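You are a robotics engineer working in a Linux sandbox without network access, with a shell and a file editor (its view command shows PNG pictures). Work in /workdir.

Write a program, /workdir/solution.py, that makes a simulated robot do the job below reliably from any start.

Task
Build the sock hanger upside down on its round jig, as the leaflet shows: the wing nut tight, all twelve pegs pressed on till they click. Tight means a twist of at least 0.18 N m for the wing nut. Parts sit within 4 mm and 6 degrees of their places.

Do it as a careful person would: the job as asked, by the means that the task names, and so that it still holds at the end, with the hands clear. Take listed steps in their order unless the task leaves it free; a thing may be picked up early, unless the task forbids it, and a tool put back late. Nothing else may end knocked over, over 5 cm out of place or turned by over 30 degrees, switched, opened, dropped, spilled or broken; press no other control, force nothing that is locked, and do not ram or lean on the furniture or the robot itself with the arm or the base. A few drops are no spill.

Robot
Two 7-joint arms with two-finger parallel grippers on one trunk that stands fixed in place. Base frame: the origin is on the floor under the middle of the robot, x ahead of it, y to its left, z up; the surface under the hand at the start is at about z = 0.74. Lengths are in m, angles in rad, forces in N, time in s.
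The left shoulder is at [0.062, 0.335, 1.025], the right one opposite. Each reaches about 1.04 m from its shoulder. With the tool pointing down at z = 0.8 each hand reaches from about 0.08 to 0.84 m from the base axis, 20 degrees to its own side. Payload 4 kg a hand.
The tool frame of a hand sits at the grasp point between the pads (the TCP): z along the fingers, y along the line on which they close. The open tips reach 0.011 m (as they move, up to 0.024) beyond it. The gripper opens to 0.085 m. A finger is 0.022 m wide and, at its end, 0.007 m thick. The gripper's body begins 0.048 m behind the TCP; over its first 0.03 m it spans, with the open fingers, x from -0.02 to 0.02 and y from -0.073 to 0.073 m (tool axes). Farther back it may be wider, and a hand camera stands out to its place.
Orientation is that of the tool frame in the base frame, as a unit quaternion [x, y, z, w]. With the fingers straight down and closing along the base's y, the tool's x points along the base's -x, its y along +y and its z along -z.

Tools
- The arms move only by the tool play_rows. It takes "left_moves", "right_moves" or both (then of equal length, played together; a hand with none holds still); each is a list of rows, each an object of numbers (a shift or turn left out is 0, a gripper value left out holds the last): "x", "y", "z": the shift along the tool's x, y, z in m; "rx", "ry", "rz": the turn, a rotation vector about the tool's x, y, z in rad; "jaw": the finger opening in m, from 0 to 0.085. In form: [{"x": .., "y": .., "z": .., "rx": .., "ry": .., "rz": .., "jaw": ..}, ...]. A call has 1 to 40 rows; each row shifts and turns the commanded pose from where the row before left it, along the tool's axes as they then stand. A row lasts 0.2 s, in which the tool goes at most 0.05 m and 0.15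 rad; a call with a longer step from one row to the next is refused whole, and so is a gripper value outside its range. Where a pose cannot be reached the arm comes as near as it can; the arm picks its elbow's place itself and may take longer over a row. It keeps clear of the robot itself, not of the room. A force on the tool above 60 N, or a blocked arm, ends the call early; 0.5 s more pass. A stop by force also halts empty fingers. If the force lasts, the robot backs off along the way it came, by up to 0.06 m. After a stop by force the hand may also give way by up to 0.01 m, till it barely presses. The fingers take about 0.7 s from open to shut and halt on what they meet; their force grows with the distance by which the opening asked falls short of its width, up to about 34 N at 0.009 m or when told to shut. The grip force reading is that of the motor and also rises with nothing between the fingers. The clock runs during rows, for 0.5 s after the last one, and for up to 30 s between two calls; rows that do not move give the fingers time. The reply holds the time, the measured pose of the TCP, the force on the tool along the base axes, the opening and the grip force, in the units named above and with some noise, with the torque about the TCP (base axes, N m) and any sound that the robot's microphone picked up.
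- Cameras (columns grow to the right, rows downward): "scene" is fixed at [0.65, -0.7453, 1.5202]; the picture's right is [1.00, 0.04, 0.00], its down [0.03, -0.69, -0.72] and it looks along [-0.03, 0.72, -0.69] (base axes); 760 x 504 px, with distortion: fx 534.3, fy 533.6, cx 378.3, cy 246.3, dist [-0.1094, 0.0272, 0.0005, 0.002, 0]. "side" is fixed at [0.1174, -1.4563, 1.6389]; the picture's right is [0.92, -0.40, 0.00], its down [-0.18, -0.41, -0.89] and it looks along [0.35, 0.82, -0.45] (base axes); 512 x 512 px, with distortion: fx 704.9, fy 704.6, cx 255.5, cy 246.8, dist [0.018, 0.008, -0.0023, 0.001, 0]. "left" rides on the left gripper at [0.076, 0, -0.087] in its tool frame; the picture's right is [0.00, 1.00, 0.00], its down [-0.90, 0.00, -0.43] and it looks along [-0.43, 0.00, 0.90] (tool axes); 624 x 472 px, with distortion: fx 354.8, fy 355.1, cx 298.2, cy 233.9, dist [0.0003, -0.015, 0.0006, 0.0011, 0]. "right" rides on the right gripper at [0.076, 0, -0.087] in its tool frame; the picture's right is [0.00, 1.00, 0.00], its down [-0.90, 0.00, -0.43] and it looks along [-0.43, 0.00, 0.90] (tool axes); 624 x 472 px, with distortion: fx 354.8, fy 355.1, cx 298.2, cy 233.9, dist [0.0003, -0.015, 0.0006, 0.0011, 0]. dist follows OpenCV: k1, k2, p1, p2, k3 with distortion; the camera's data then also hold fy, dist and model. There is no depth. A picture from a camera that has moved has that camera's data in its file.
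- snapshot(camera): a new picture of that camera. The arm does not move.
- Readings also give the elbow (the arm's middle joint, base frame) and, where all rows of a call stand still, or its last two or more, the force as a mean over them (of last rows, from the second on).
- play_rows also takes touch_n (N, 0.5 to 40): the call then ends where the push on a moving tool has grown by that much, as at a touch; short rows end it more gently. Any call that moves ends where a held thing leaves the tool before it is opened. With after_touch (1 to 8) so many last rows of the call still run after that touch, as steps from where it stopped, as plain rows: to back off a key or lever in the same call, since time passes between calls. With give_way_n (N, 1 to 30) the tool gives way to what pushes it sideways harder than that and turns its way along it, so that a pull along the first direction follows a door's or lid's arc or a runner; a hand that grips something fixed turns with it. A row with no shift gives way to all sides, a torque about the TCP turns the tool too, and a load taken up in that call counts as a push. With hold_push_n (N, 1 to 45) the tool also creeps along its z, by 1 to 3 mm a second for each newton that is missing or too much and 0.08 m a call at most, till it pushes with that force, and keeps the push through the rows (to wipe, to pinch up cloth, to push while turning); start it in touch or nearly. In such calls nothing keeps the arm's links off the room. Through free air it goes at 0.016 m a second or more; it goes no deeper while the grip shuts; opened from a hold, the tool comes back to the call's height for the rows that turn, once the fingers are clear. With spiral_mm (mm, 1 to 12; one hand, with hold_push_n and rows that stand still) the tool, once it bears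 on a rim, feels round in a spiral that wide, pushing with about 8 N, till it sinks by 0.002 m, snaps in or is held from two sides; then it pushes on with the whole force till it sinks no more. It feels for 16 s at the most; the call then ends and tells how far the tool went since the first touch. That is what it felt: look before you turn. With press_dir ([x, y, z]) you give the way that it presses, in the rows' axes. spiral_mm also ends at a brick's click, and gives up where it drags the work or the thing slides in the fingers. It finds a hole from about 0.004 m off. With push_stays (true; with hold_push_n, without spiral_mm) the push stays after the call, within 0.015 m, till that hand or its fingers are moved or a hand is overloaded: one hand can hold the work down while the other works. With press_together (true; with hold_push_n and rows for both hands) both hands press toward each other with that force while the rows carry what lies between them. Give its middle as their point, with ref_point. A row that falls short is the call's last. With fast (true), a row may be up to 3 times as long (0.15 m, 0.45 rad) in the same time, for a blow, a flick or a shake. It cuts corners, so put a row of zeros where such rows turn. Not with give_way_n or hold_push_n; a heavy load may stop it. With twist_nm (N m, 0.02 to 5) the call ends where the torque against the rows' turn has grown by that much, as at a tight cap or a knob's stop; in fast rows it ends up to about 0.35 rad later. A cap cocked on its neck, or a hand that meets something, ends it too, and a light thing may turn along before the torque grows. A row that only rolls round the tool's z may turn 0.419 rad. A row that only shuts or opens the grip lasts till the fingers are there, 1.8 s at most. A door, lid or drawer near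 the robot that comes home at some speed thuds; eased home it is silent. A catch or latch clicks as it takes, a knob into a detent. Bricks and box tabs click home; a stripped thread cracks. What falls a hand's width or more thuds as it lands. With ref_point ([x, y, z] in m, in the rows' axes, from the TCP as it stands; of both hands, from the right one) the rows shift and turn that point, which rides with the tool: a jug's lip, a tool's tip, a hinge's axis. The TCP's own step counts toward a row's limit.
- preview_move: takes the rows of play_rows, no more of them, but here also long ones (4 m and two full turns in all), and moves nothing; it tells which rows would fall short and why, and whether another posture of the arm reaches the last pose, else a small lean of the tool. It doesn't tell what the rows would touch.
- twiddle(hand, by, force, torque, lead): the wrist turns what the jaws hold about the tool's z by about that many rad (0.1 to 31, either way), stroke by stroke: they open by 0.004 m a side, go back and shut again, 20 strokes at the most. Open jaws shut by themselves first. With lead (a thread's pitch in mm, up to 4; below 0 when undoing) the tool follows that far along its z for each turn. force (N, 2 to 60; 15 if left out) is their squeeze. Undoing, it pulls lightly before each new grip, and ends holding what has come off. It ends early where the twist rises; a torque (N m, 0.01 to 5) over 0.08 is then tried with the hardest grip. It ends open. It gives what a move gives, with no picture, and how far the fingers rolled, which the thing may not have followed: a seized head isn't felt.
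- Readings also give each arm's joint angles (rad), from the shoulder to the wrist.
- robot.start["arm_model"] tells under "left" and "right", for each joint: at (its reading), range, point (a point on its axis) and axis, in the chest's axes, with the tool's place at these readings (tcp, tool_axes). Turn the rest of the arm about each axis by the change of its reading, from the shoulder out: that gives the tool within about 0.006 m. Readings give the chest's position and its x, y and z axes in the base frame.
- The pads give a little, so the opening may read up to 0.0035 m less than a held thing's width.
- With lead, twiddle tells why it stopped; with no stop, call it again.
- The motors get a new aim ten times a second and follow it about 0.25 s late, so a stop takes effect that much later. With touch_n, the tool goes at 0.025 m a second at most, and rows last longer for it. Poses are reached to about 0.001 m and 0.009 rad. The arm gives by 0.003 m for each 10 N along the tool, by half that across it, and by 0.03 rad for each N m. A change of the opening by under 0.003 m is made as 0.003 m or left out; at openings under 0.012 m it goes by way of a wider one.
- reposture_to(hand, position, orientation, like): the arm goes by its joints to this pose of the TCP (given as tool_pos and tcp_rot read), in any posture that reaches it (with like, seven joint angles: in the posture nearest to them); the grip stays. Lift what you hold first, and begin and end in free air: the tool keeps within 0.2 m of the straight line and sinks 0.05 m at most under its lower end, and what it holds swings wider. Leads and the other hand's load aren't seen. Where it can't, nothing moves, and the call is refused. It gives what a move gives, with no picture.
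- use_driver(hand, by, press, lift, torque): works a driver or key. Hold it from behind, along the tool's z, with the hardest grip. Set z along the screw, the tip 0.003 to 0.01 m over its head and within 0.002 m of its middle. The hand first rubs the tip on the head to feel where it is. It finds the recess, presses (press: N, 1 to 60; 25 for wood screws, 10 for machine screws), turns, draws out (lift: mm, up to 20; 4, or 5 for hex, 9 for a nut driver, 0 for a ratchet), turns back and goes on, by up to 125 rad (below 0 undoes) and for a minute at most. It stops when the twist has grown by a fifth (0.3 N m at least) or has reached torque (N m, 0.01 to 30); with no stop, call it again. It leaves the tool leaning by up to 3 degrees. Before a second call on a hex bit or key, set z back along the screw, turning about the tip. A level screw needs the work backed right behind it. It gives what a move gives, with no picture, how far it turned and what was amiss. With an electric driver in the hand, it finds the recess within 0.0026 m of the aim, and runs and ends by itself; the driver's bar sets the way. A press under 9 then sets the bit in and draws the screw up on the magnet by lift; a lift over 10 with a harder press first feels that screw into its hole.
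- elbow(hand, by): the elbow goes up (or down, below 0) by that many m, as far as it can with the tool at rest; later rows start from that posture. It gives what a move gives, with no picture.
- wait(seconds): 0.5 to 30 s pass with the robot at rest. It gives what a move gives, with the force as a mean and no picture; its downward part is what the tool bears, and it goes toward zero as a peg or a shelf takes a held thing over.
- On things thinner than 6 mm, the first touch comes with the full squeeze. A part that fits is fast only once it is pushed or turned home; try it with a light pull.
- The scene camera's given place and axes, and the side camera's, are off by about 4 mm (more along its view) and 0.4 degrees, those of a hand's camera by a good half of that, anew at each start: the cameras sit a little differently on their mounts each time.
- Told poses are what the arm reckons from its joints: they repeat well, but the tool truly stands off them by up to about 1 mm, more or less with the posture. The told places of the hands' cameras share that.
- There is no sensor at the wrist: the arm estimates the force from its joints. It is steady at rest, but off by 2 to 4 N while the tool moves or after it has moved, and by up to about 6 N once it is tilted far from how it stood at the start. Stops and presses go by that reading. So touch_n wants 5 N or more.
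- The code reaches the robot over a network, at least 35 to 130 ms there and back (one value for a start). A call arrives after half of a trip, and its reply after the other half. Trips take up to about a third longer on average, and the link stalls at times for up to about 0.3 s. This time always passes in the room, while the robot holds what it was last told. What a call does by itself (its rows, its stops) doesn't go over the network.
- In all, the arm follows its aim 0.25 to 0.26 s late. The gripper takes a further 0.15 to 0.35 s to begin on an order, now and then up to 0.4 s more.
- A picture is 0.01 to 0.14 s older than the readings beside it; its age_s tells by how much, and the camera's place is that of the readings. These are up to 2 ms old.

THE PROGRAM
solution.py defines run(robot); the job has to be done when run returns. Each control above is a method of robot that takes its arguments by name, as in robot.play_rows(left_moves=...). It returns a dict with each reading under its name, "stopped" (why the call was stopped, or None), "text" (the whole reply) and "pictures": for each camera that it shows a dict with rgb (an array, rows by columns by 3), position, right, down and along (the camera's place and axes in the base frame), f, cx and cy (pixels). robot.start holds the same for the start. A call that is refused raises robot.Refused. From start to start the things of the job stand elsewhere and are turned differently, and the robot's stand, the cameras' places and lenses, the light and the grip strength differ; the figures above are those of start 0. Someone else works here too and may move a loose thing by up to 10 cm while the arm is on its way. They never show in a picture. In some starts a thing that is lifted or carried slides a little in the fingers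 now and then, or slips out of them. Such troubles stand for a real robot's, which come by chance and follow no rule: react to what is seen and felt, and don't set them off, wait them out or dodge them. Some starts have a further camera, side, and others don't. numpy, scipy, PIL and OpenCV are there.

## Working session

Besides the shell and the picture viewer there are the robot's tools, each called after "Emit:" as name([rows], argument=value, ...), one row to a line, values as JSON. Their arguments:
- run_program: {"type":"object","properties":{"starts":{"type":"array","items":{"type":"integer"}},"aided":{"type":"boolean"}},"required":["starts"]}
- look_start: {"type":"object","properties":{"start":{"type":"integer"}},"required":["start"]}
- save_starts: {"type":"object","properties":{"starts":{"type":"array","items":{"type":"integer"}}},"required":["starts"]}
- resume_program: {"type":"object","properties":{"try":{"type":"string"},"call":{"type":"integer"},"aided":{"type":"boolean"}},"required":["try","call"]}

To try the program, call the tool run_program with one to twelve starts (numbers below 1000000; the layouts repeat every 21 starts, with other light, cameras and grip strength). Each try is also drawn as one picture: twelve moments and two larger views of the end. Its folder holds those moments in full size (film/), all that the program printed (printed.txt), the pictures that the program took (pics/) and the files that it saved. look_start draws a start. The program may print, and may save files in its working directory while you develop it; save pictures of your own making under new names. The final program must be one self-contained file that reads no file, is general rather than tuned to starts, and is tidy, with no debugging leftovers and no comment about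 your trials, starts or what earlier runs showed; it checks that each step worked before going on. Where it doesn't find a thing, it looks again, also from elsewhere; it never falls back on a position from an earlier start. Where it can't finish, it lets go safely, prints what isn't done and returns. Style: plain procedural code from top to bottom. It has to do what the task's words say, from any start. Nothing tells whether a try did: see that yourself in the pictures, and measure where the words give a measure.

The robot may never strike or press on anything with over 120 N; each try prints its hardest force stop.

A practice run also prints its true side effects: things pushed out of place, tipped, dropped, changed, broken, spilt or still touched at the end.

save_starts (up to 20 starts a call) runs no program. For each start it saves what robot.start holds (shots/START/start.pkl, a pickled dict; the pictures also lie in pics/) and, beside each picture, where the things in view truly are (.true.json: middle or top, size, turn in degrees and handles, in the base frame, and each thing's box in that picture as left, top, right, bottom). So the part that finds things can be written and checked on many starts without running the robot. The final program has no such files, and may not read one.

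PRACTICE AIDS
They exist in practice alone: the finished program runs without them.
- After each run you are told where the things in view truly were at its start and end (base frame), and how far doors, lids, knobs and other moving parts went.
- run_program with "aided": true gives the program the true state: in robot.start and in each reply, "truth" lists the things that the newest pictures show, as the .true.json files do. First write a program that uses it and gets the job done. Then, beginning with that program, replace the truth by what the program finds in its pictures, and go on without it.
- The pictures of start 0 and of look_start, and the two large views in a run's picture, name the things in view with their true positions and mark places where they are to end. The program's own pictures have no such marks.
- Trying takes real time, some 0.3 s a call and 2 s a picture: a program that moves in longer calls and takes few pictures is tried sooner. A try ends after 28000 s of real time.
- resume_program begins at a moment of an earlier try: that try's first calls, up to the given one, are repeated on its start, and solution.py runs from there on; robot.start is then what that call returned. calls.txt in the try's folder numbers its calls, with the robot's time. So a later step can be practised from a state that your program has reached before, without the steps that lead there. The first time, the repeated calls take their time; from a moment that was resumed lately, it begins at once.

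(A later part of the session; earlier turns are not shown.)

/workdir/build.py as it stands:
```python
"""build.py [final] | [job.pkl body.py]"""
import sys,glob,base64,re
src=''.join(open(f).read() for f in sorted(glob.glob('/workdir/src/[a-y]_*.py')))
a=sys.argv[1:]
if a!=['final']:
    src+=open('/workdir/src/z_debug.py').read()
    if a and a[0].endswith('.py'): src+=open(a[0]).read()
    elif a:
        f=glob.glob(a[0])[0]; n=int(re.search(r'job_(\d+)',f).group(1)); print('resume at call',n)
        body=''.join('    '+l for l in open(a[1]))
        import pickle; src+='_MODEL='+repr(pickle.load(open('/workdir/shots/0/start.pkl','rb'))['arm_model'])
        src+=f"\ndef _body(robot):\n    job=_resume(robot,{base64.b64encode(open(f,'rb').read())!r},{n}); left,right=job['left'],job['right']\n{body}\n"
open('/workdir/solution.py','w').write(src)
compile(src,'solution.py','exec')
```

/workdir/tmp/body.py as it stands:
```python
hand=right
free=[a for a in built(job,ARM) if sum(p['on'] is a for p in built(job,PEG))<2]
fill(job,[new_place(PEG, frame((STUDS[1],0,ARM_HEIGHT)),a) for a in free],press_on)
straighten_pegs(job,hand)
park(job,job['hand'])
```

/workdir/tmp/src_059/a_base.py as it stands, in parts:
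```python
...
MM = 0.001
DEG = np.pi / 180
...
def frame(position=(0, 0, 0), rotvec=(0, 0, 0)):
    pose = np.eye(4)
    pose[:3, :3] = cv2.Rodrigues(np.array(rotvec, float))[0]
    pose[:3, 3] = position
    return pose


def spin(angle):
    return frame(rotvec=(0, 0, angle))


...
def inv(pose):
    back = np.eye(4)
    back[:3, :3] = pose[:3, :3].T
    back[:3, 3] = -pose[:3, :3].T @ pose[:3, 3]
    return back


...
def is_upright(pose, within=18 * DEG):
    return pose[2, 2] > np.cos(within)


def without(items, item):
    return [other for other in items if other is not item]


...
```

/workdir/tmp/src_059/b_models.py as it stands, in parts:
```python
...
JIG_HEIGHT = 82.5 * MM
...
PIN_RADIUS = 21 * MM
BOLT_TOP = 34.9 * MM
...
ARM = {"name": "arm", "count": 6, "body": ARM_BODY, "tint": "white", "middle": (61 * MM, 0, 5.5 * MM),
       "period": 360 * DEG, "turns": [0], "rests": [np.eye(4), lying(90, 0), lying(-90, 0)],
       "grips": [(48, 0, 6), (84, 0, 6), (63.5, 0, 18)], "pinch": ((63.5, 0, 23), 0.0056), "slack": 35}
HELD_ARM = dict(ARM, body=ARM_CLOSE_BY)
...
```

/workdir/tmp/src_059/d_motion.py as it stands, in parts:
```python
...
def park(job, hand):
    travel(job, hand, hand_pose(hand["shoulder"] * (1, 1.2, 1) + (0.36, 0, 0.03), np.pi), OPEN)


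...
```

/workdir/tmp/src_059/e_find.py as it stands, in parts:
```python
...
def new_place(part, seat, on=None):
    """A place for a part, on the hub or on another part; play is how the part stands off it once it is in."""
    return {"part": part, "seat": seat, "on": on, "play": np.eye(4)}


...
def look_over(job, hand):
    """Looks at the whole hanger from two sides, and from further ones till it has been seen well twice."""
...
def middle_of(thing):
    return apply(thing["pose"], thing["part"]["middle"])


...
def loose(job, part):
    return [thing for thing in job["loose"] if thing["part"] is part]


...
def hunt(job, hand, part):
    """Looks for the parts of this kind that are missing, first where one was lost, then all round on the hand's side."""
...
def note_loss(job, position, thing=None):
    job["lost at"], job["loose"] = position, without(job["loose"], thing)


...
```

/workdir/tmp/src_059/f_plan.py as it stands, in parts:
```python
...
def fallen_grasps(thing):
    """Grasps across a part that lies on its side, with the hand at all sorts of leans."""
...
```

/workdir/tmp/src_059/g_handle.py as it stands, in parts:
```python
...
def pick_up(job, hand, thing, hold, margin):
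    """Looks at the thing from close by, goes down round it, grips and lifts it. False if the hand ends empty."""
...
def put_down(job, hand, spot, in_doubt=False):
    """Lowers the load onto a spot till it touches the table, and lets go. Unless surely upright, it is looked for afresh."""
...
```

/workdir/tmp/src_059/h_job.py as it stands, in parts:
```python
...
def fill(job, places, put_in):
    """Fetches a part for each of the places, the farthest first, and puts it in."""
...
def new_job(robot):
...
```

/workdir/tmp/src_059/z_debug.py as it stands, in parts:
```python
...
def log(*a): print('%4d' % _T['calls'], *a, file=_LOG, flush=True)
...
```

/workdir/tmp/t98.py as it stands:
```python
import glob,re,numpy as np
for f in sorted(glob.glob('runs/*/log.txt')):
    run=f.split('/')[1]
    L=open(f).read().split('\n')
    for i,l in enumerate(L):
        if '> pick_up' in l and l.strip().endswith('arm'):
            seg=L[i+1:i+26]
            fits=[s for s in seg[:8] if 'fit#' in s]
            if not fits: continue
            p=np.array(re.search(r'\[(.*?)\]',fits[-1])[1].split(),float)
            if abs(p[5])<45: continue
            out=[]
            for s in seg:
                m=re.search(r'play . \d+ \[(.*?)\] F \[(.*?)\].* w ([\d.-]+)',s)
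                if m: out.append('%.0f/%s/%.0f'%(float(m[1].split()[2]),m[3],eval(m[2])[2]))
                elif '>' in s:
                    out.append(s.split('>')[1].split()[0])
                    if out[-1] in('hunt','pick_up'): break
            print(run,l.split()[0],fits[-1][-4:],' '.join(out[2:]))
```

View /workdir/tmp/s161b.png

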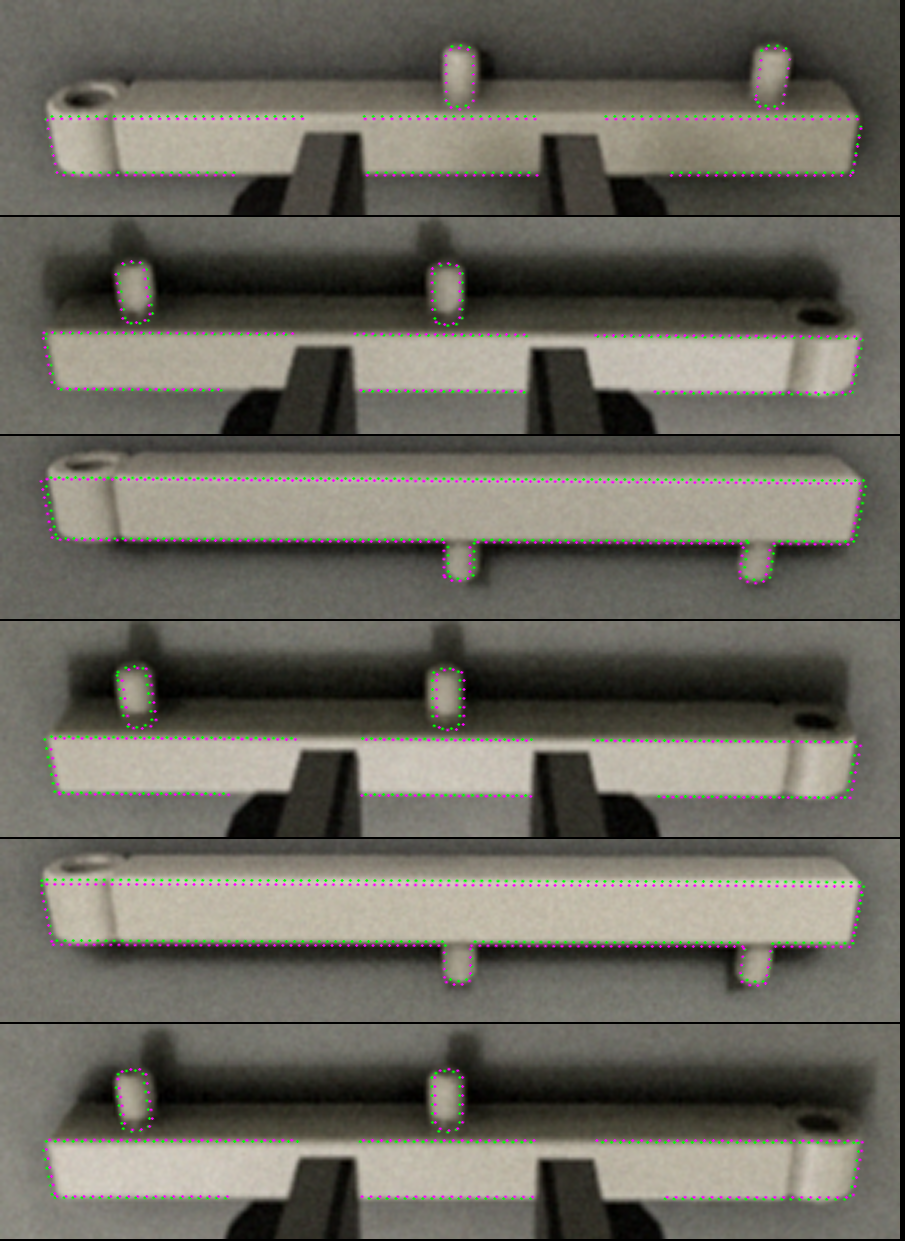

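```bash
cd /workdir && sed -i 's/"pinch": ((63.5, 0, 23), 0.0056)/"pinch": ((63.5, 0, 24.5), 0.0056)/' src/b_models.py && head -1 tmp/b130.py > tmp/b161.py && cat >> tmp/b161.py <<'EOF'
def _body(robot):
    robot.start['arm_model']=_MODEL; robot.start.setdefault('chest position',[0,0,1.025])
    job=new_job(robot); job['hand']=hand=job['left']
    hand['mount error']=frame(np.array((0.93,2.64,-0.5))*MM,np.array((-0.01,0.02,-0.24))*DEG)
    job['hub']=frame((0.68357,0.00061,0.82175))@spin(29.88*DEG); job['table']=0.82175-JIG_HEIGHT
    job['ceiling']=job['hub'][2,3]+BOLT_TOP+0.008
    arms=[new_place(ARM, spin(k*60*DEG)@frame((PIN_RADIUS,0,0))) for k in range(6)]
    job['built']=without(arms,arms[4])
    look_over(job,hand)
    note_loss(job,np.array([0.74,0.32,0.75])); hunt(job,hand,ARM)
    for k in range(8):
        thing=loose(job,ARM)[0]; hold=list(fallen_grasps(thing))[k%2]
        ok=pick_up(job,hand,thing,hold,3*MM); log('PINCH',k,ok); print('pinch',k,ok)
        if ok:
            mid=frame(middle_of(thing))
            put_down(job,hand,dict(thing,pose=mid@spin(12*DEG)@inv(mid)@thing['pose']))
        hunt(job,hand,ARM)
        if is_upright(loose(job,ARM)[0]['pose']): break
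    job['tried']=[]
    fill(job,[arms[4]],lay_in)
    park(job,job['hand'])
EOF
python build.py tmp/b161.py; python tmp/t71.py 059_start168 8 100; echo; python tmp/t71.py 059_start168 175 200; echo; python tmp/t71.py 059_start168 430 458; python tmp/sheet.py 059_start168 tmp/s168.png $(ls runs/059_start168/pics | grep left.png | sed -n '5,8p;33,35p;36,37p' | cut -c1-3 | sed 's/^0*//'); sed -n 120,189p src/e_find.py
```

```text
8 18.8 010_l [544 285 975] [ -2 -16 175] | 10 21.1 013_l [556 367 962] [-22 -13 172] | 12 27.6 016_l [723 269 964] [ -2 -24 175] | 14 30.2 018_l [736 351 951] [-23 -21 170] | 17 45.4 023_r [629  22 882] [ -9 -20 158] | 19 50.5 026_r [672 -60 881] [  22   -5 -102] | 21 54.8 028_r [ 544 -286  974] [   2  -16 -175] | 23 57.1 031_r [ 554 -368  960] [  22  -14 -172] | 25 66.2 034_r [ 721 -268  964] [   2  -24 -175] | 27 68.6 036_r [ 735 -351  950] [  23  -21 -170] | 30 81.9 040_l [568 152 817] [ -5  -1 110] | 32 87.2 043_l [531  70 878] [  31  -10 -153] | 34 89.8 045_l [542 151 908] [   2   -5 -158] | 36 92.6 048_l [476 203 879] [ -16  -28 -164] | 38 126.7 051_l [561   5 878] [  31  -13 -158] | 40 129.3 053_l [580  86 908] [   2   -5 -163] | 42 132.1 055_l [521 143 879] [ -19  -27 -168] | 44 165.3 058_l [518 177 922] [ 23 -24 177] | 46 167.9 060_l [585 263 957] [ -1  -5 173] | 48 170.6 062_l [542 361 924] [-28 -17 168] | 50 204.3 065_l [515  55 878] [ 15 -29 162] | 52 207.0 067_l [580 104 907] [ -2  -5 157] | 54 209.6 069_l [571 187 879] [-32  -8 152] | 56 242.8 072_l [600 -21 931] [ 13 -30 157] | 58 245.4 074_l [656  15 958] [ -2  -4 152] | 60 248.0 076_l [654  82 931] [-32  -6 147] | 62 282.0 079_l [729 157 923] [ 23 -24 178] | 64 284.7 081_l [772 245 957] [ -1  -5 173] | 66 287.5 083_l [752 340 923] [-28 -17 168] | 68 321.4 086_l [629 346 924] [  29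  -15 -164] | 70 324.1 088_l [665 446 957] [   1   -5 -169] | 72 326.7 090_l [594 521 923] [ -21  -25 -174] | 74 360.9 093_l [514  59 880] [ 15 -29 162] | 76 363.6 095_l [579 109 908] [ -2  -5 157] | 78 366.2 097_l [568 192 879] [-31  -9 152] | 80 402.1 100_l [562 176 919] [-34  -7 -36] | 82 405.1 102_l [476 122 902] [-21 -36 -30] | 85 417.3 105_l [469  17 920] [ 10 -33 -24] | 87 453.5 108_l [685 228 817] [15 -1 86] | 96 474.4 117_l [743 -34 894] [ -8 -13 -30] | 98 477.2 119_l [742 -33 865] [ -7 -13 -30] | 100 479.1 122_l [742 -33 864] [ -7 -13 -30] | 
175 605.8 201_l [686  71 877] [-5  0 90] | 177 610.3 203_l [783 281 809] [-30  -6 102] | 189 629.2 216_l [725 310 817] [-5  0 87] | 191 633.5 218_l [627 310 878] [  6 -32 144] | 193 636.2 220_l [705 337 908] [ -3  -4 139] | 195 638.9 222_l [721 419 878] [-33   1 134] | 197 672.3 225_l [734 312 815] [ -5  -1 102] | 
433 1127.7 470_r [751 -43 941] [-13 -21 149] | 435 1130.3 472_r [750 -41 921] [-13 -22 149] | 437 1132.3 474_r [750 -41 920] [-13 -21 149] | 446 1145.0 484_r [740 -35 930] [-13 -22 149] | 448 1151.5 486_r [ 548 -238  854] [ 25   1 -88] | 450 1155.8 488_r [ 496 -317  918] [  29  -14 -161] | 452 1158.4 490_r [ 527 -217  952] [   1   -5 -166] | 454 1161.0 492_r [ 454 -142  918] [ -20  -26 -171] | 456 1188.9 494_r [ 554 -244  864] [ 25   0 -90] | 

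def off_centre(job, point):
    return length(point[:2] - job["hub"][:2, 3])


def loose(job, part):
    return [thing for thing in job["loose"] if thing["part"] is part]


def loose_bodies(job, besides=None):
    return [(thing["part"]["body"], thing["pose"]) for thing in without(job["loose"], besides)]


def missing(job, part):
    return part["count"] - len(built(job, part)) - len(loose(job, part))


def note_things(job, part, found):
    """Adds finds to the loose things; of two that overlap, the one that fits its pictures better stays.

    An arm on its side also passes for an upright one, but not the other way round, so it is given a start.
    """
    for pose, share in sorted(found, key=best_fit, reverse=True):
        find = {"part": part, "pose": pose, "merit": share + 0.15 * (part is ARM and not is_upright(pose))}
        middle, height = middle_of(find), bottom_of(find) - job["table"] - JIG_HEIGHT * on_jig(job, find)
        if (share < (0.4 if part is PEG and is_upright(pose) else GOOD_FIT)
                or not -5 * MM < height < 0.025 or middle[0] < 0.45 or length(middle[:2]) > 1.05
                or any(gap_between(part["body"], pose, body, place) < -2.5 * MM for body, place in built_bodies(job))):
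            continue
        rivals = [thing for thing in loose(job, part) if gap_between(part["body"], pose, part["body"], thing["pose"]) < -1.5 * MM]
        if all(find["merit"] > thing["merit"] for thing in rivals):
            job["loose"] = functools.reduce(without, rivals, job["loose"]) + [find]


def scan(job, views, part, thorough):
    """Notes the parts of this kind that the views show upright; if thorough, any new ones, however and wherever they lie."""
    known = built_bodies(job) + (loose_bodies(job) if thorough else [])
    rests = part["rests"] if thorough else [np.eye(4)]
    heights = [0] + [BOARD_HEIGHT] * (thorough or part is PEG) + [JIG_HEIGHT] * thorough
    for rest, height, view in itertools.product(rests, heights, views):
        floor, screens, found = job["table"] + height, known + [jig_body(job)] * (height < JIG_HEIGHT), []
        for pose in search(view, part, rest, floor, screens):
            settled, share = locate(views, part, pose, ON_FLOOR, screening(screens), widths=(4, 2, 2))
            found.append((raised(settled, floor - bottom_of({"part": part, "pose": settled})), share))
            if thorough and share < 0.75:
                propped, share = locate(views, part, pose, ANYHOW, screening(screens), widths=(16, 10, 6, 3, 2, 2))
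                found.append((propped, share - 0.1))
        note_things(job, part, found)


def beside_jig(job, hand, ahead, aside):
    """A point of the table on the hand's own side of the jig."""
    return job["hub"][:3, 3] + (ahead, np.sign(hand["shoulder"][1]) * aside, -JIG_HEIGHT)


def lookouts(job, hand):
    """Where to look for a missing part, as (target, swing, pitch): from above, then under the jig, then from aside."""
    centre, side, lost_at = job["hub"][:3, 3], np.sign(hand["shoulder"][1]), job["lost at"]
    targets = [centre] + [beside_jig(job, hand, *place) for place in ((-0.08, 0.26), (0.13, 0.24), (0, 0.45))]
    under = [centre + 0.11 * level_way(side * way * DEG) - JIG_HEIGHT * UP for way in (150, 100, 70)]
    if lost_at is not None:
        targets, under = (sorted(points, key=lambda point: length((point - lost_at)[:2])) for points in (targets, under))
    first = [lost_at] if lost_at is not None and side * lost_at[1] > -JIG_RADIUS else []
    return ([(target, (0, 40, -40)[len(job["tried"]) % 3] * DEG, -22 * DEG) for target in first]
            + [(target, 0, -22 * DEG) for target in targets]
            + [(target, azimuth(centre - target) - azimuth(hand["shoulder"] - target), 25 * DEG) for target in under]
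            + [(target, swing * DEG, -22 * DEG) for target in targets[:3] for swing in (60, -60)])
```

Emit:
resume_program(try="059_start161", call=215)

```text
start 161: the program ran to its end; ended at 835 s after 95 calls; force stops 0; side effects: none; picture: runs/060_start161/film.png
truly, at the start (base frame, m): hanger arm middle [0.542, 0.323, 0.75], turned 88.0 degrees; hanger arm middle [0.582, 0.169, 0.75], turned 101.0 degrees; hanger arm middle [0.609, 0.32, 0.75], turned 71.0 degrees; hanger arm middle [0.683, 0.251, 0.75], turned 96.0 degrees; hanger arm middle [0.862, 0.148, 0.75], turned 59.0 degrees; hanger arm middle [0.742, 0.255, 0.75], turned 107.0 degrees; hub cover middle [0.766, -0.198, 0.744], turned -98.0 degrees; hanger peg middle [0.555, -0.218, 0.784], turned -90.0 degrees; hanger peg middle [0.555, -0.266, 0.784], turned -90.0 degrees; hanger peg middle [0.555, -0.314, 0.784], turned -90.0 degrees; hanger peg middle [0.555, -0.362, 0.784], turned -90.0 degrees; hanger peg middle [0.61, -0.218, 0.784], turned -90.0 degrees; hanger peg middle [0.61, -0.266, 0.784], turned -90.0 degrees; hanger peg middle [0.61, -0.314, 0.784], turned -90.0 degrees; hanger peg middle [0.61, -0.362, 0.784], turned -90.0 degrees; hanger peg middle [0.665, -0.218, 0.784], turned -90.0 degrees
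truly, at the end (base frame, m): hanger arm middle [0.756, 0.041, 0.832], turned 30.0 degrees; hanger arm middle [0.614, 0.041, 0.832], turned 150.0 degrees; hanger arm middle [0.756, -0.04, 0.832], turned -30.0 degrees; hanger arm middle [0.685, 0.082, 0.832], turned 90.0 degrees; hanger arm middle [0.685, -0.081, 0.832], turned -90.0 degrees; hanger arm middle [0.614, -0.041, 0.832], turned -150.0 degrees; hub cover middle [0.766, -0.198, 0.744], turned -98.0 degrees; hanger peg middle [0.555, -0.218, 0.784], turned -90.0 degrees; hanger peg middle [0.555, -0.266, 0.784], turned -90.0 degrees; hanger peg middle [0.555, -0.314, 0.784], turned -90.0 degrees; hanger peg middle [0.555, -0.362, 0.784], turned -90.0 degrees; hanger peg middle [0.61, -0.218, 0.784], turned -90.0 degrees; hanger peg middle [0.61, -0.266, 0.784], turned -90.0 degrees; hanger peg middle [0.61, -0.314, 0.784], turned -90.0 degrees; hanger peg middle [0.61, -0.362, 0.784], turned -90.0 degrees; hanger peg middle [0.665, -0.218, 0.784], turned -90.0 degrees
loss 4; pinch 0 False
pinch 1 False
pinch 2 False
pinch 3 False
pinch 4 False
pinch 5 False
pinch 6 False
pinch 7 False
loss 38; loss 56;
```

View /workdir/tmp/s168.png

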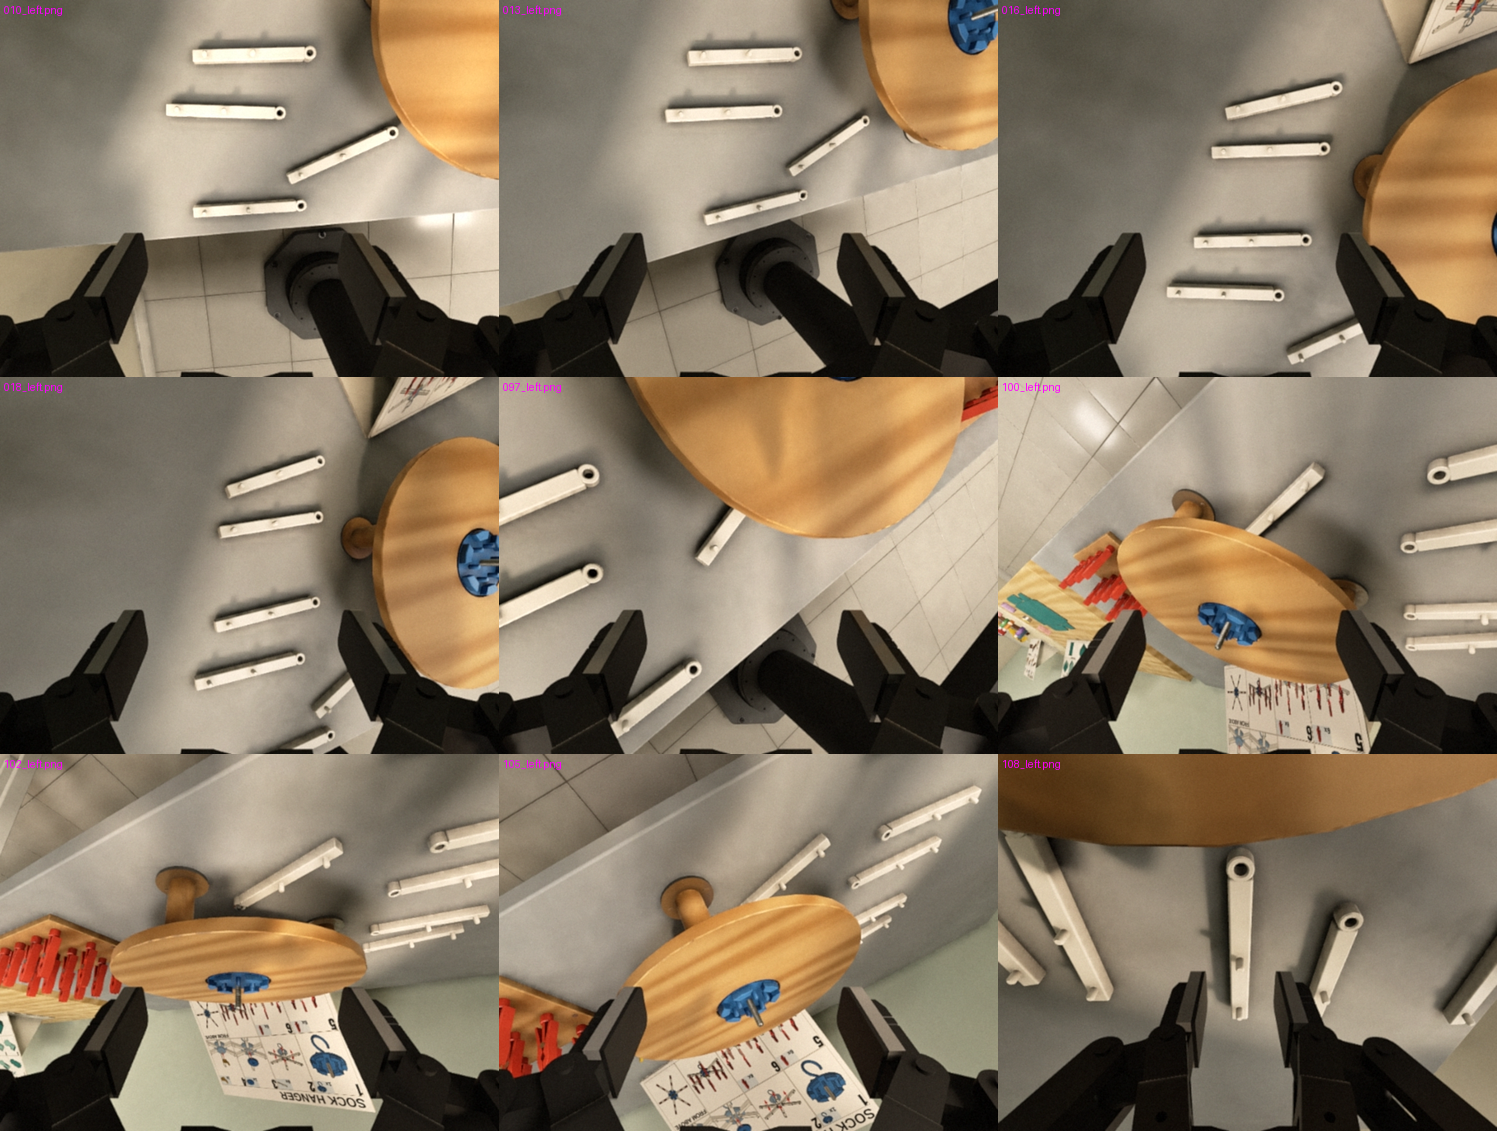

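```bash
cd /workdir && grep -v "hub v" runs/060_start161/log.txt | sed 's/ j7.*E[0-9./-]*//' | cut -c1-150 | sed -n '8,24p;40,110p'
```

```text
   9     play l 9 [672.9 392.  878.3 179.3 -21.8  24.9] F [2.3, 0.5, -0.8] Mz -0.24 w 85.1   
  10   scan v2 arm True missing 0 W468
  10 loose [('a/89', 755, 325, 739, 94, 0.77)]
  10 > pick_up left arm 
  11     play l 31 [774.9 328.7 813.8   4.2   0.1   0.1] F [2.2, -0.2, -1.0] Mz 0.11 w 21.8   
  12   fit#0 v5 arm  [753.3 263.6 745.9  94.3   0.1  90. ] d [-0.6  0.2 -0.4  0.1  0.  -0. ] share 0.49
  12 PINCH 0 False
  12 > hunt left arm
  12 loose [('a/90', 754, 325, 739, 94, 0.77)]
  12 > pick_up left arm 
  13     play l 29 [ 773.6  328.2  814.9 -175.8   -0.2    0. ] F [3.2, 0.4, 0.2] Mz -0.18 w 21.8   
  14   fit#1 v6 arm  [753.4 263.4 746.   94.1   0.1  90. ] d [ 0.2 -0.2 -0.3 -0.2  0.   0. ] share 0.63
  14 PINCH 1 False
  14 > hunt left arm
  14 loose [('a/90', 754, 325, 739, 94, 0.77)]
  14 > pick_up left arm 
  15     play l 29 [775.  328.3 815.2   4.2  -0.    0. ] F [2.4, -1.1, -0.7] Mz -0.08 w 21.8   
  20 loose [('a/90', 754, 325, 739, 94, 0.77)]
  20 > pick_up left arm 
  21     play l 29 [ 775.3  328.2  815.5 -175.6    0.1   -0.1] F [2.5, 0.6, -2.0] Mz -0.09 w 21.8   
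  22   fit#5 v10 arm  [753.1 263.6 746.1  94.1   0.   90. ] d [-0.2  0.2 -0.2 -0.3  0.   0. ] share 0.56
  22 PINCH 5 False
  22 > hunt left arm
  22 loose [('a/90', 754, 325, 739, 94, 0.77)]
  22 > pick_up left arm 
  23     play l 29 [772.9 328.8 814.3   4.2   0.3  -0.1] F [1.8, -0.2, -0.6] Mz -0.14 w 21.8   
  24   fit#6 v11 arm  [753.2 263.2 745.9  94.4   0.1  90. ] d [ 0.1 -0.3 -0.4  0.3  0.  -0. ] share 0.57
  24 PINCH 6 False
  24 > hunt left arm
  24 loose [('a/90', 754, 324, 739, 94, 0.77)]
  24 > pick_up left arm 
  25     play l 29 [ 774.9  328.4  815.6 -175.6   -0.     0. ] F [2.9, -0.4, -0.2] Mz -0.08 w 21.8   
  26   fit#7 v12 arm  [753.4 263.2 746.   94.1   0.   90. ] d [ 0.2 -0.1 -0.3 -0.3  0.   0. ] share 0.61
  26 PINCH 7 False
  26 > hunt left arm
  26 loose [('a/90', 755, 324, 739, 94, 0.77)]
  26 > fill
  26 > fetch left
  26 > pick_up left arm 
  27     play l 20 [755.1 325.7 813.4  94.2 -15.2   0.2] F [1.3, 1.1, -1.5] Mz -0.15 w 24.3   
  28   fit#8 v13 arm  [753.7 262.5 746.3  94.3   0.1  90. ] d [ 0.3 -0.7 -0.   0.2  0.  -0.1] share 0.58
  29     play l 3 [756.1 321.5 800.2  94.1 -14.9  -0.4] F [0.5, 0.8, -0.2] Mz -0.05 w 24.3   
  30     play l 3 [754.3 313.9 771.1  94.2 -15.2   0.2] F [1.4, 1.4, 0.3] Mz 0.06 w 24.3 {'touch_n': 14}  
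  31     play l 3 [755.6 312.3 765.9  94.7 -15.2   0.1] F [0.9, 2.8, -0.5] Mz -0.07 w 24.3   
  32     play l 1 [755.6 312.3 766.   94.7 -15.2   0.1] F [0.8, 2.8, -0.4] Mz -0.09 w 12.2   
  33     play l 5 [755.1 312.2 784.1  94.4 -14.8   0.1] F [1.8, 0.8, -0.6] Mz -0.15 w 12.2   
  33 > put_down left arm
  34     play l 4 [724.9 309.9 802.   93.9 -14.8  -0.1] F [2.1, 0.7, -0.8] Mz -0.17 w 12.2   
  35     play l 3 [725.3 310.1 780.2  94.  -15.1   0.2] F [2.0, 0.3, -0.5] Mz -0.14 w 12.2   
  36     play l 3 [725.5 310.6 766.2  94.3 -15.1  -0.1] F [2.1, 0.8, 1.3] Mz -0.06 w 12.2 {'touch_n': 14}  
  36 > let_go left
  37     play l 1 [724.5 310.3 764.8  94.3 -15.   -0. ] F [0.8, 0.6, 0.8] Mz 0.01 w 24.0   
  38     play l 3 [724.9 318.1 794.4  94.3 -15.1  -0.1] F [2.0, 0.6, -1.5] Mz -0.16 w 24.0   
  38 > note_loss arm
  38 > hunt left arm
  39     play l 23 [653.5 250.4 877.4 179.2 -21.8 -25. ] F [3.0, -0.1, 0.9] Mz 0.23 w 85.1   
  41     play l 9 [699.1 321.6 907.6 179.3  -5.6  -0.1] F [2.6, -0.4, -0.8] Mz 0.03 w 85.1   
  43     play l 9 [657.5 393.2 878.2 179.1 -21.9  25. ] F [2.0, 0.7, 0.0] Mz -0.38 w 85.1   
  44   scan v14 arm True missing 0 W581
  44 loose [('a/89', 723, 323, 739, 94, 0.78)]
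  44 > pick_up left arm 
  45     play l 11 [ 742.2  326.5  813.1 -175.6   -0.1   -0.1] F [2.1, 0.5, -0.9] Mz -0.12 w 22.1   
  46   fit#9 v17 arm  [721.5 261.7 746.1  93.9   0.   90. ] d [-0.5  0.3 -0.2 -0.3 -0.   0. ] share 0.55
  47     play l 3 [ 742.4  326.5  800.  -176.2    0.1   -0.1] F [2.3, 0.0, -0.7] Mz 0.06 w 22.1   
  48     play l 3 [ 741.8  326.4  769.2 -175.6    0.1   -0.1] F [0.3, 0.7, -0.9] Mz 0.1 w 22.1 {'touch_n': 14}  
  49     play l 3 [ 741.8  326.4  765.2 -176.2   -0.2    0.4] F [1.2, -0.4, -1.1] Mz 0.03 w 22.1   
  50     play l 1 [ 741.7  326.4  765.1 -176.2   -0.2    0.4] F [1.2, -0.4, -1.1] Mz 0.04 w 5.8   
  51     play l 5 [ 741.2  327.2  783.2 -176.2    0.1   -0.1] F [1.8, -0.5, -0.3] Mz -0.05 w 5.8   
  51 > put_down left arm
  52     play l 14 [ 720.1  320.4  816.5 -145.8  -55.1   -0.3] F [3.8, 0.7, 1.1] Mz 0.16 w 5.8   
  53     play l 3 [ 718.6  321.6  788.7 -146.1  -55.    -0.2] F [3.7, -1.3, 0.0] Mz 0.37 w 5.8   
  54     play l 3 [ 719.1  320.8  774.2 -145.3  -55.     0.1] F [3.9, -0.3, 3.9] Mz 0.49 w 5.8 {'touch_n': 14}  
  54 > let_go left
  55     play l 1 [ 718.9  320.6  773.  -145.5  -55.1    0. ] F [4.1, -1.3, 1.1] Mz 0.45 w 22.1   
  56     play l 3 [ 698.9  306.9  790.5 -145.4  -55.1    0.5] F [3.2, 0.0, 0.5] Mz 0.17 w 22.1   
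  56 > note_loss arm
  56 > hunt left arm
  57     play l 13 [655.  250.5 877.9 179.2 -21.8 -24.9] F [4.2, 2.1, 0.0] Mz 0.2 w 85.1   
  59     play l 9 [698.1 321.  907.7 179.4  -5.2   0.1] F [0.7, 0.7, 0.5] Mz 0.01 w 85.1   
  61     play l 9 [656.6 394.3 878.  179.  -22.   24.6] F [3.3, 0.8, -1.9] Mz -0.49 w 85.1   
  62   scan v18 arm True missing 0 W661
  62 loose [('a', 719, 319, 739, 126, 0.67)]
  62 > pick_up left arm 
  63     play l 15 [725.5 312.6 815.  125.8  -5.    0. ] F [0.8, 1.1, -1.2] Mz -0.01 w 31.7   
  64   fit#10 v21 arm  [754.8 269.  739.1 125.5   0.1  -0. ] d [-0.2 -0.5 -0.2 -0.  -0.  -0. ] share 0.71
  65     play l 3 [726.  310.9 801.3 125.8  -5.   -0.1] F [0.8, 0.8, -1.1] Mz -0.23 w 31.7   
  66     play l 3 [725.9 309.4 770.5 125.3  -5.1  -0.1] F [2.7, 1.3, -1.4] Mz -0.05 w 31.7 {'touch_n': 14}  
  67     play l 3 [726.2 307.9 766.2 125.3  -5.1  -0.1] F [1.8, 0.7, -0.6] Mz 0.1 w 31.7   
```

```bash
cd /workdir && sed -i 's/for k in range(8):/for k in range(12):/; s/spin(12\*DEG)/spin(8*DEG)/; s/print(.pinch.,k,ok)/print("pinch",k,ok,end="; ")/' tmp/b161.py && python build.py tmp/b161.py
```

```text
(no output)
```

Emit:
resume_program(try="059_start161", call=233)

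```text
start 161: the program ran to its end; ended at 1293 s after 206 calls; force stops 0; side effects: none; picture: runs/061_start161/film.png
truly, at the start (base frame, m): hanger arm middle [0.542, 0.323, 0.75], turned 88.0 degrees; hanger arm middle [0.582, 0.169, 0.75], turned 101.0 degrees; hanger arm middle [0.609, 0.32, 0.75], turned 71.0 degrees; hanger arm middle [0.683, 0.251, 0.75], turned 96.0 degrees; hanger arm middle [0.862, 0.148, 0.75], turned 59.0 degrees; hanger arm middle [0.742, 0.255, 0.75], turned 107.0 degrees; hub cover middle [0.766, -0.198, 0.744], turned -98.0 degrees; hanger peg middle [0.555, -0.218, 0.784], turned -90.0 degrees; hanger peg middle [0.555, -0.266, 0.784], turned -90.0 degrees; hanger peg middle [0.555, -0.314, 0.784], turned -90.0 degrees; hanger peg middle [0.555, -0.362, 0.784], turned -90.0 degrees; hanger peg middle [0.61, -0.218, 0.784], turned -90.0 degrees; hanger peg middle [0.61, -0.266, 0.784], turned -90.0 degrees; hanger peg middle [0.61, -0.314, 0.784], turned -90.0 degrees; hanger peg middle [0.61, -0.362, 0.784], turned -90.0 degrees; hanger peg middle [0.665, -0.218, 0.784], turned -90.0 degrees
truly, at the end (base frame, m): hanger arm middle [0.756, 0.041, 0.832], turned 30.0 degrees; hanger arm middle [0.615, 0.041, 0.832], turned 150.0 degrees; hanger arm middle [0.756, -0.04, 0.832], turned -30.0 degrees; hanger arm middle [0.685, 0.082, 0.832], turned 90.0 degrees; hanger arm middle [0.686, -0.081, 0.832], turned -90.0 degrees; hanger arm middle [0.614, -0.041, 0.832], turned -150.0 degrees; hub cover middle [0.766, -0.198, 0.744], turned -98.0 degrees; hanger peg middle [0.555, -0.218, 0.784], turned -90.0 degrees; hanger peg middle [0.555, -0.266, 0.784], turned -90.0 degrees; hanger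 peg middle [0.555, -0.314, 0.784], turned -90.0 degrees; hanger peg middle [0.555, -0.362, 0.784], turned -90.0 degrees; hanger peg middle [0.61, -0.218, 0.784], turned -90.0 degrees; hanger peg middle [0.61, -0.266, 0.784], turned -90.0 degrees; hanger peg middle [0.61, -0.314, 0.784], turned -90.0 degrees; hanger peg middle [0.61, -0.362, 0.784], turned -90.0 degrees; hanger peg middle [0.665, -0.218, 0.784], turned -90.0 degrees
loss 4; pinch 0 True; loss 22; pinch 1 True; loss 40; pinch 2 True; loss 58; pinch 3 True; loss 76; pinch 4 True; loss 94; pinch 5 True; loss 112; pinch 6 True; loss 130; pinch 7 True; loss 144; pinch 8 True; loss 160; loss 177;
```

```bash
cd /workdir && python tmp/t98.py | grep ^061 | cut -c1-190; grep "stopped in" runs/061_start161/log.txt | sed 's/ j7.*E[0-9./-]*//' | cut -c1-220
```

```text
061_start161 10 0.52 769/21.8/0 765/21.8/1 765/5.8/1 783/5.8/-2 put_down 800/5.8/-1 780/5.8/-1 765/5.8/2 let_go 763/22.1/-0 794/22.1/-2 note_loss hunt
061_start161 28 0.53 769/21.1/-1 765/21.8/-1 765/5.8/-1 782/5.8/-2 put_down 800/5.8/-0 779/5.8/-2 765/5.8/1 let_go 763/22.1/-1 794/22.1/-2 note_loss hunt
061_start161 46 0.56 769/22.1/-2 765/22.1/-1 766/5.8/-1 783/5.8/-2 put_down 801/5.8/-2 780/5.8/-1 766/5.8/2 let_go 764/22.1/-1 795/22.1/-1 note_loss hunt
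061_start161 64 0.48 770/21.1/1 765/21.1/0 765/5.8/0 783/5.8/-0 put_down 801/5.8/-2 780/5.8/-3 764/5.8/1 let_go 764/22.1/-2 793/22.1/-3 note_loss hunt
061_start161 82 0.64 769/21.1/-2 766/21.1/-1 765/5.8/-1 783/5.8/0 put_down 802/5.8/-1 781/5.8/0 765/5.8/-1 let_go 765/22.1/-1 795/22.1/-1 note_loss hunt
061_start161 100 0.60 770/21.8/-1 765/21.8/-1 765/5.8/-1 784/5.8/-2 put_down 799/5.8/-1 780/5.8/-2 764/5.8/2 let_go 763/22.1/0 793/22.1/-0 note_loss hunt
061_start161 118 0.44 769/21.1/-1 765/21.1/-1 765/5.8/-1 784/5.8/-2 put_down 800/5.8/-1 780/5.8/-2 765/5.8/2 let_go 764/22.1/-1 794/22.1/-0 note_loss hunt
061_start161 136 0.59 770/21.8/-1 764/21.8/-1 764/5.8/-0 783/5.8/-2 put_down 799/0.0/0 note_loss let_go 799/22.1/1 830/22.1/-1 hunt
061_start161 152 0.67 769/22.1/-1 765/22.1/-1 765/5.8/-1 783/5.8/-2 put_down 800/0.0/1 note_loss let_go 800/22.1/1 830/22.1/-1 hunt
 144     play l 5 [ 723.5  343.4  799.4 -111.5    0.3    0.1] F [1.7, 1.5, 0.5] Mz -0.09 w 0.0  stopped in row 5 (left hand): the held thing left the tool; the commanded pose is now the measured one 
 160     play l 5 [ 702.5  296.6  800.1 -112.3    0.2    0. ] F [2.1, 0.9, 1.1] Mz -0.1 w 0.0  stopped in row 4 (left hand): the held thing left the tool; the commanded pose is now the measured one 
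 177     play l 3 [722.1 308.9 781.   81.8  -5.1  -0.1] F [2.5, 0.0, -1.5] Mz -0.11 w 0.0  stopped in row 3 (left hand): the held thing left the tool; the commanded pose is now the measured one 
```

```bash
cd /workdir && python build.py final && cp solution.py tmp/solution_062.py && rm -rf tmp/src_062 && cp -r src tmp/src_062 && diff solution.py tmp/solution_059.py; python -c "import solution; print('ok')"; grep -n -i -E "truth|debug|open\(|pickle|trial|print\(|todo" solution.py | cut -c1-150
```

```text
255c255
<        "grips": [(48, 0, 6), (84, 0, 6), (63.5, 0, 18)], "pinch": ((63.5, 0, 24.5), 0.0056), "slack": 35}
---
>        "grips": [(48, 0, 6), (84, 0, 6), (63.5, 0, 18)], "pinch": ((63.5, 0, 23), 0.0056), "slack": 35}
ok
479:def footprint(body, pose, size):
512:        inside = footprint(part["body"], spin(turn) @ centred, size)
1615:            print("Not done: a peg could not be set in line with its arm.")
1664:        print("Not done: an arm could not be set straight on the hub.")
1692:        print(f"Stopped, because {trouble}. Not fitted: {', '.join(undone)}.")
```

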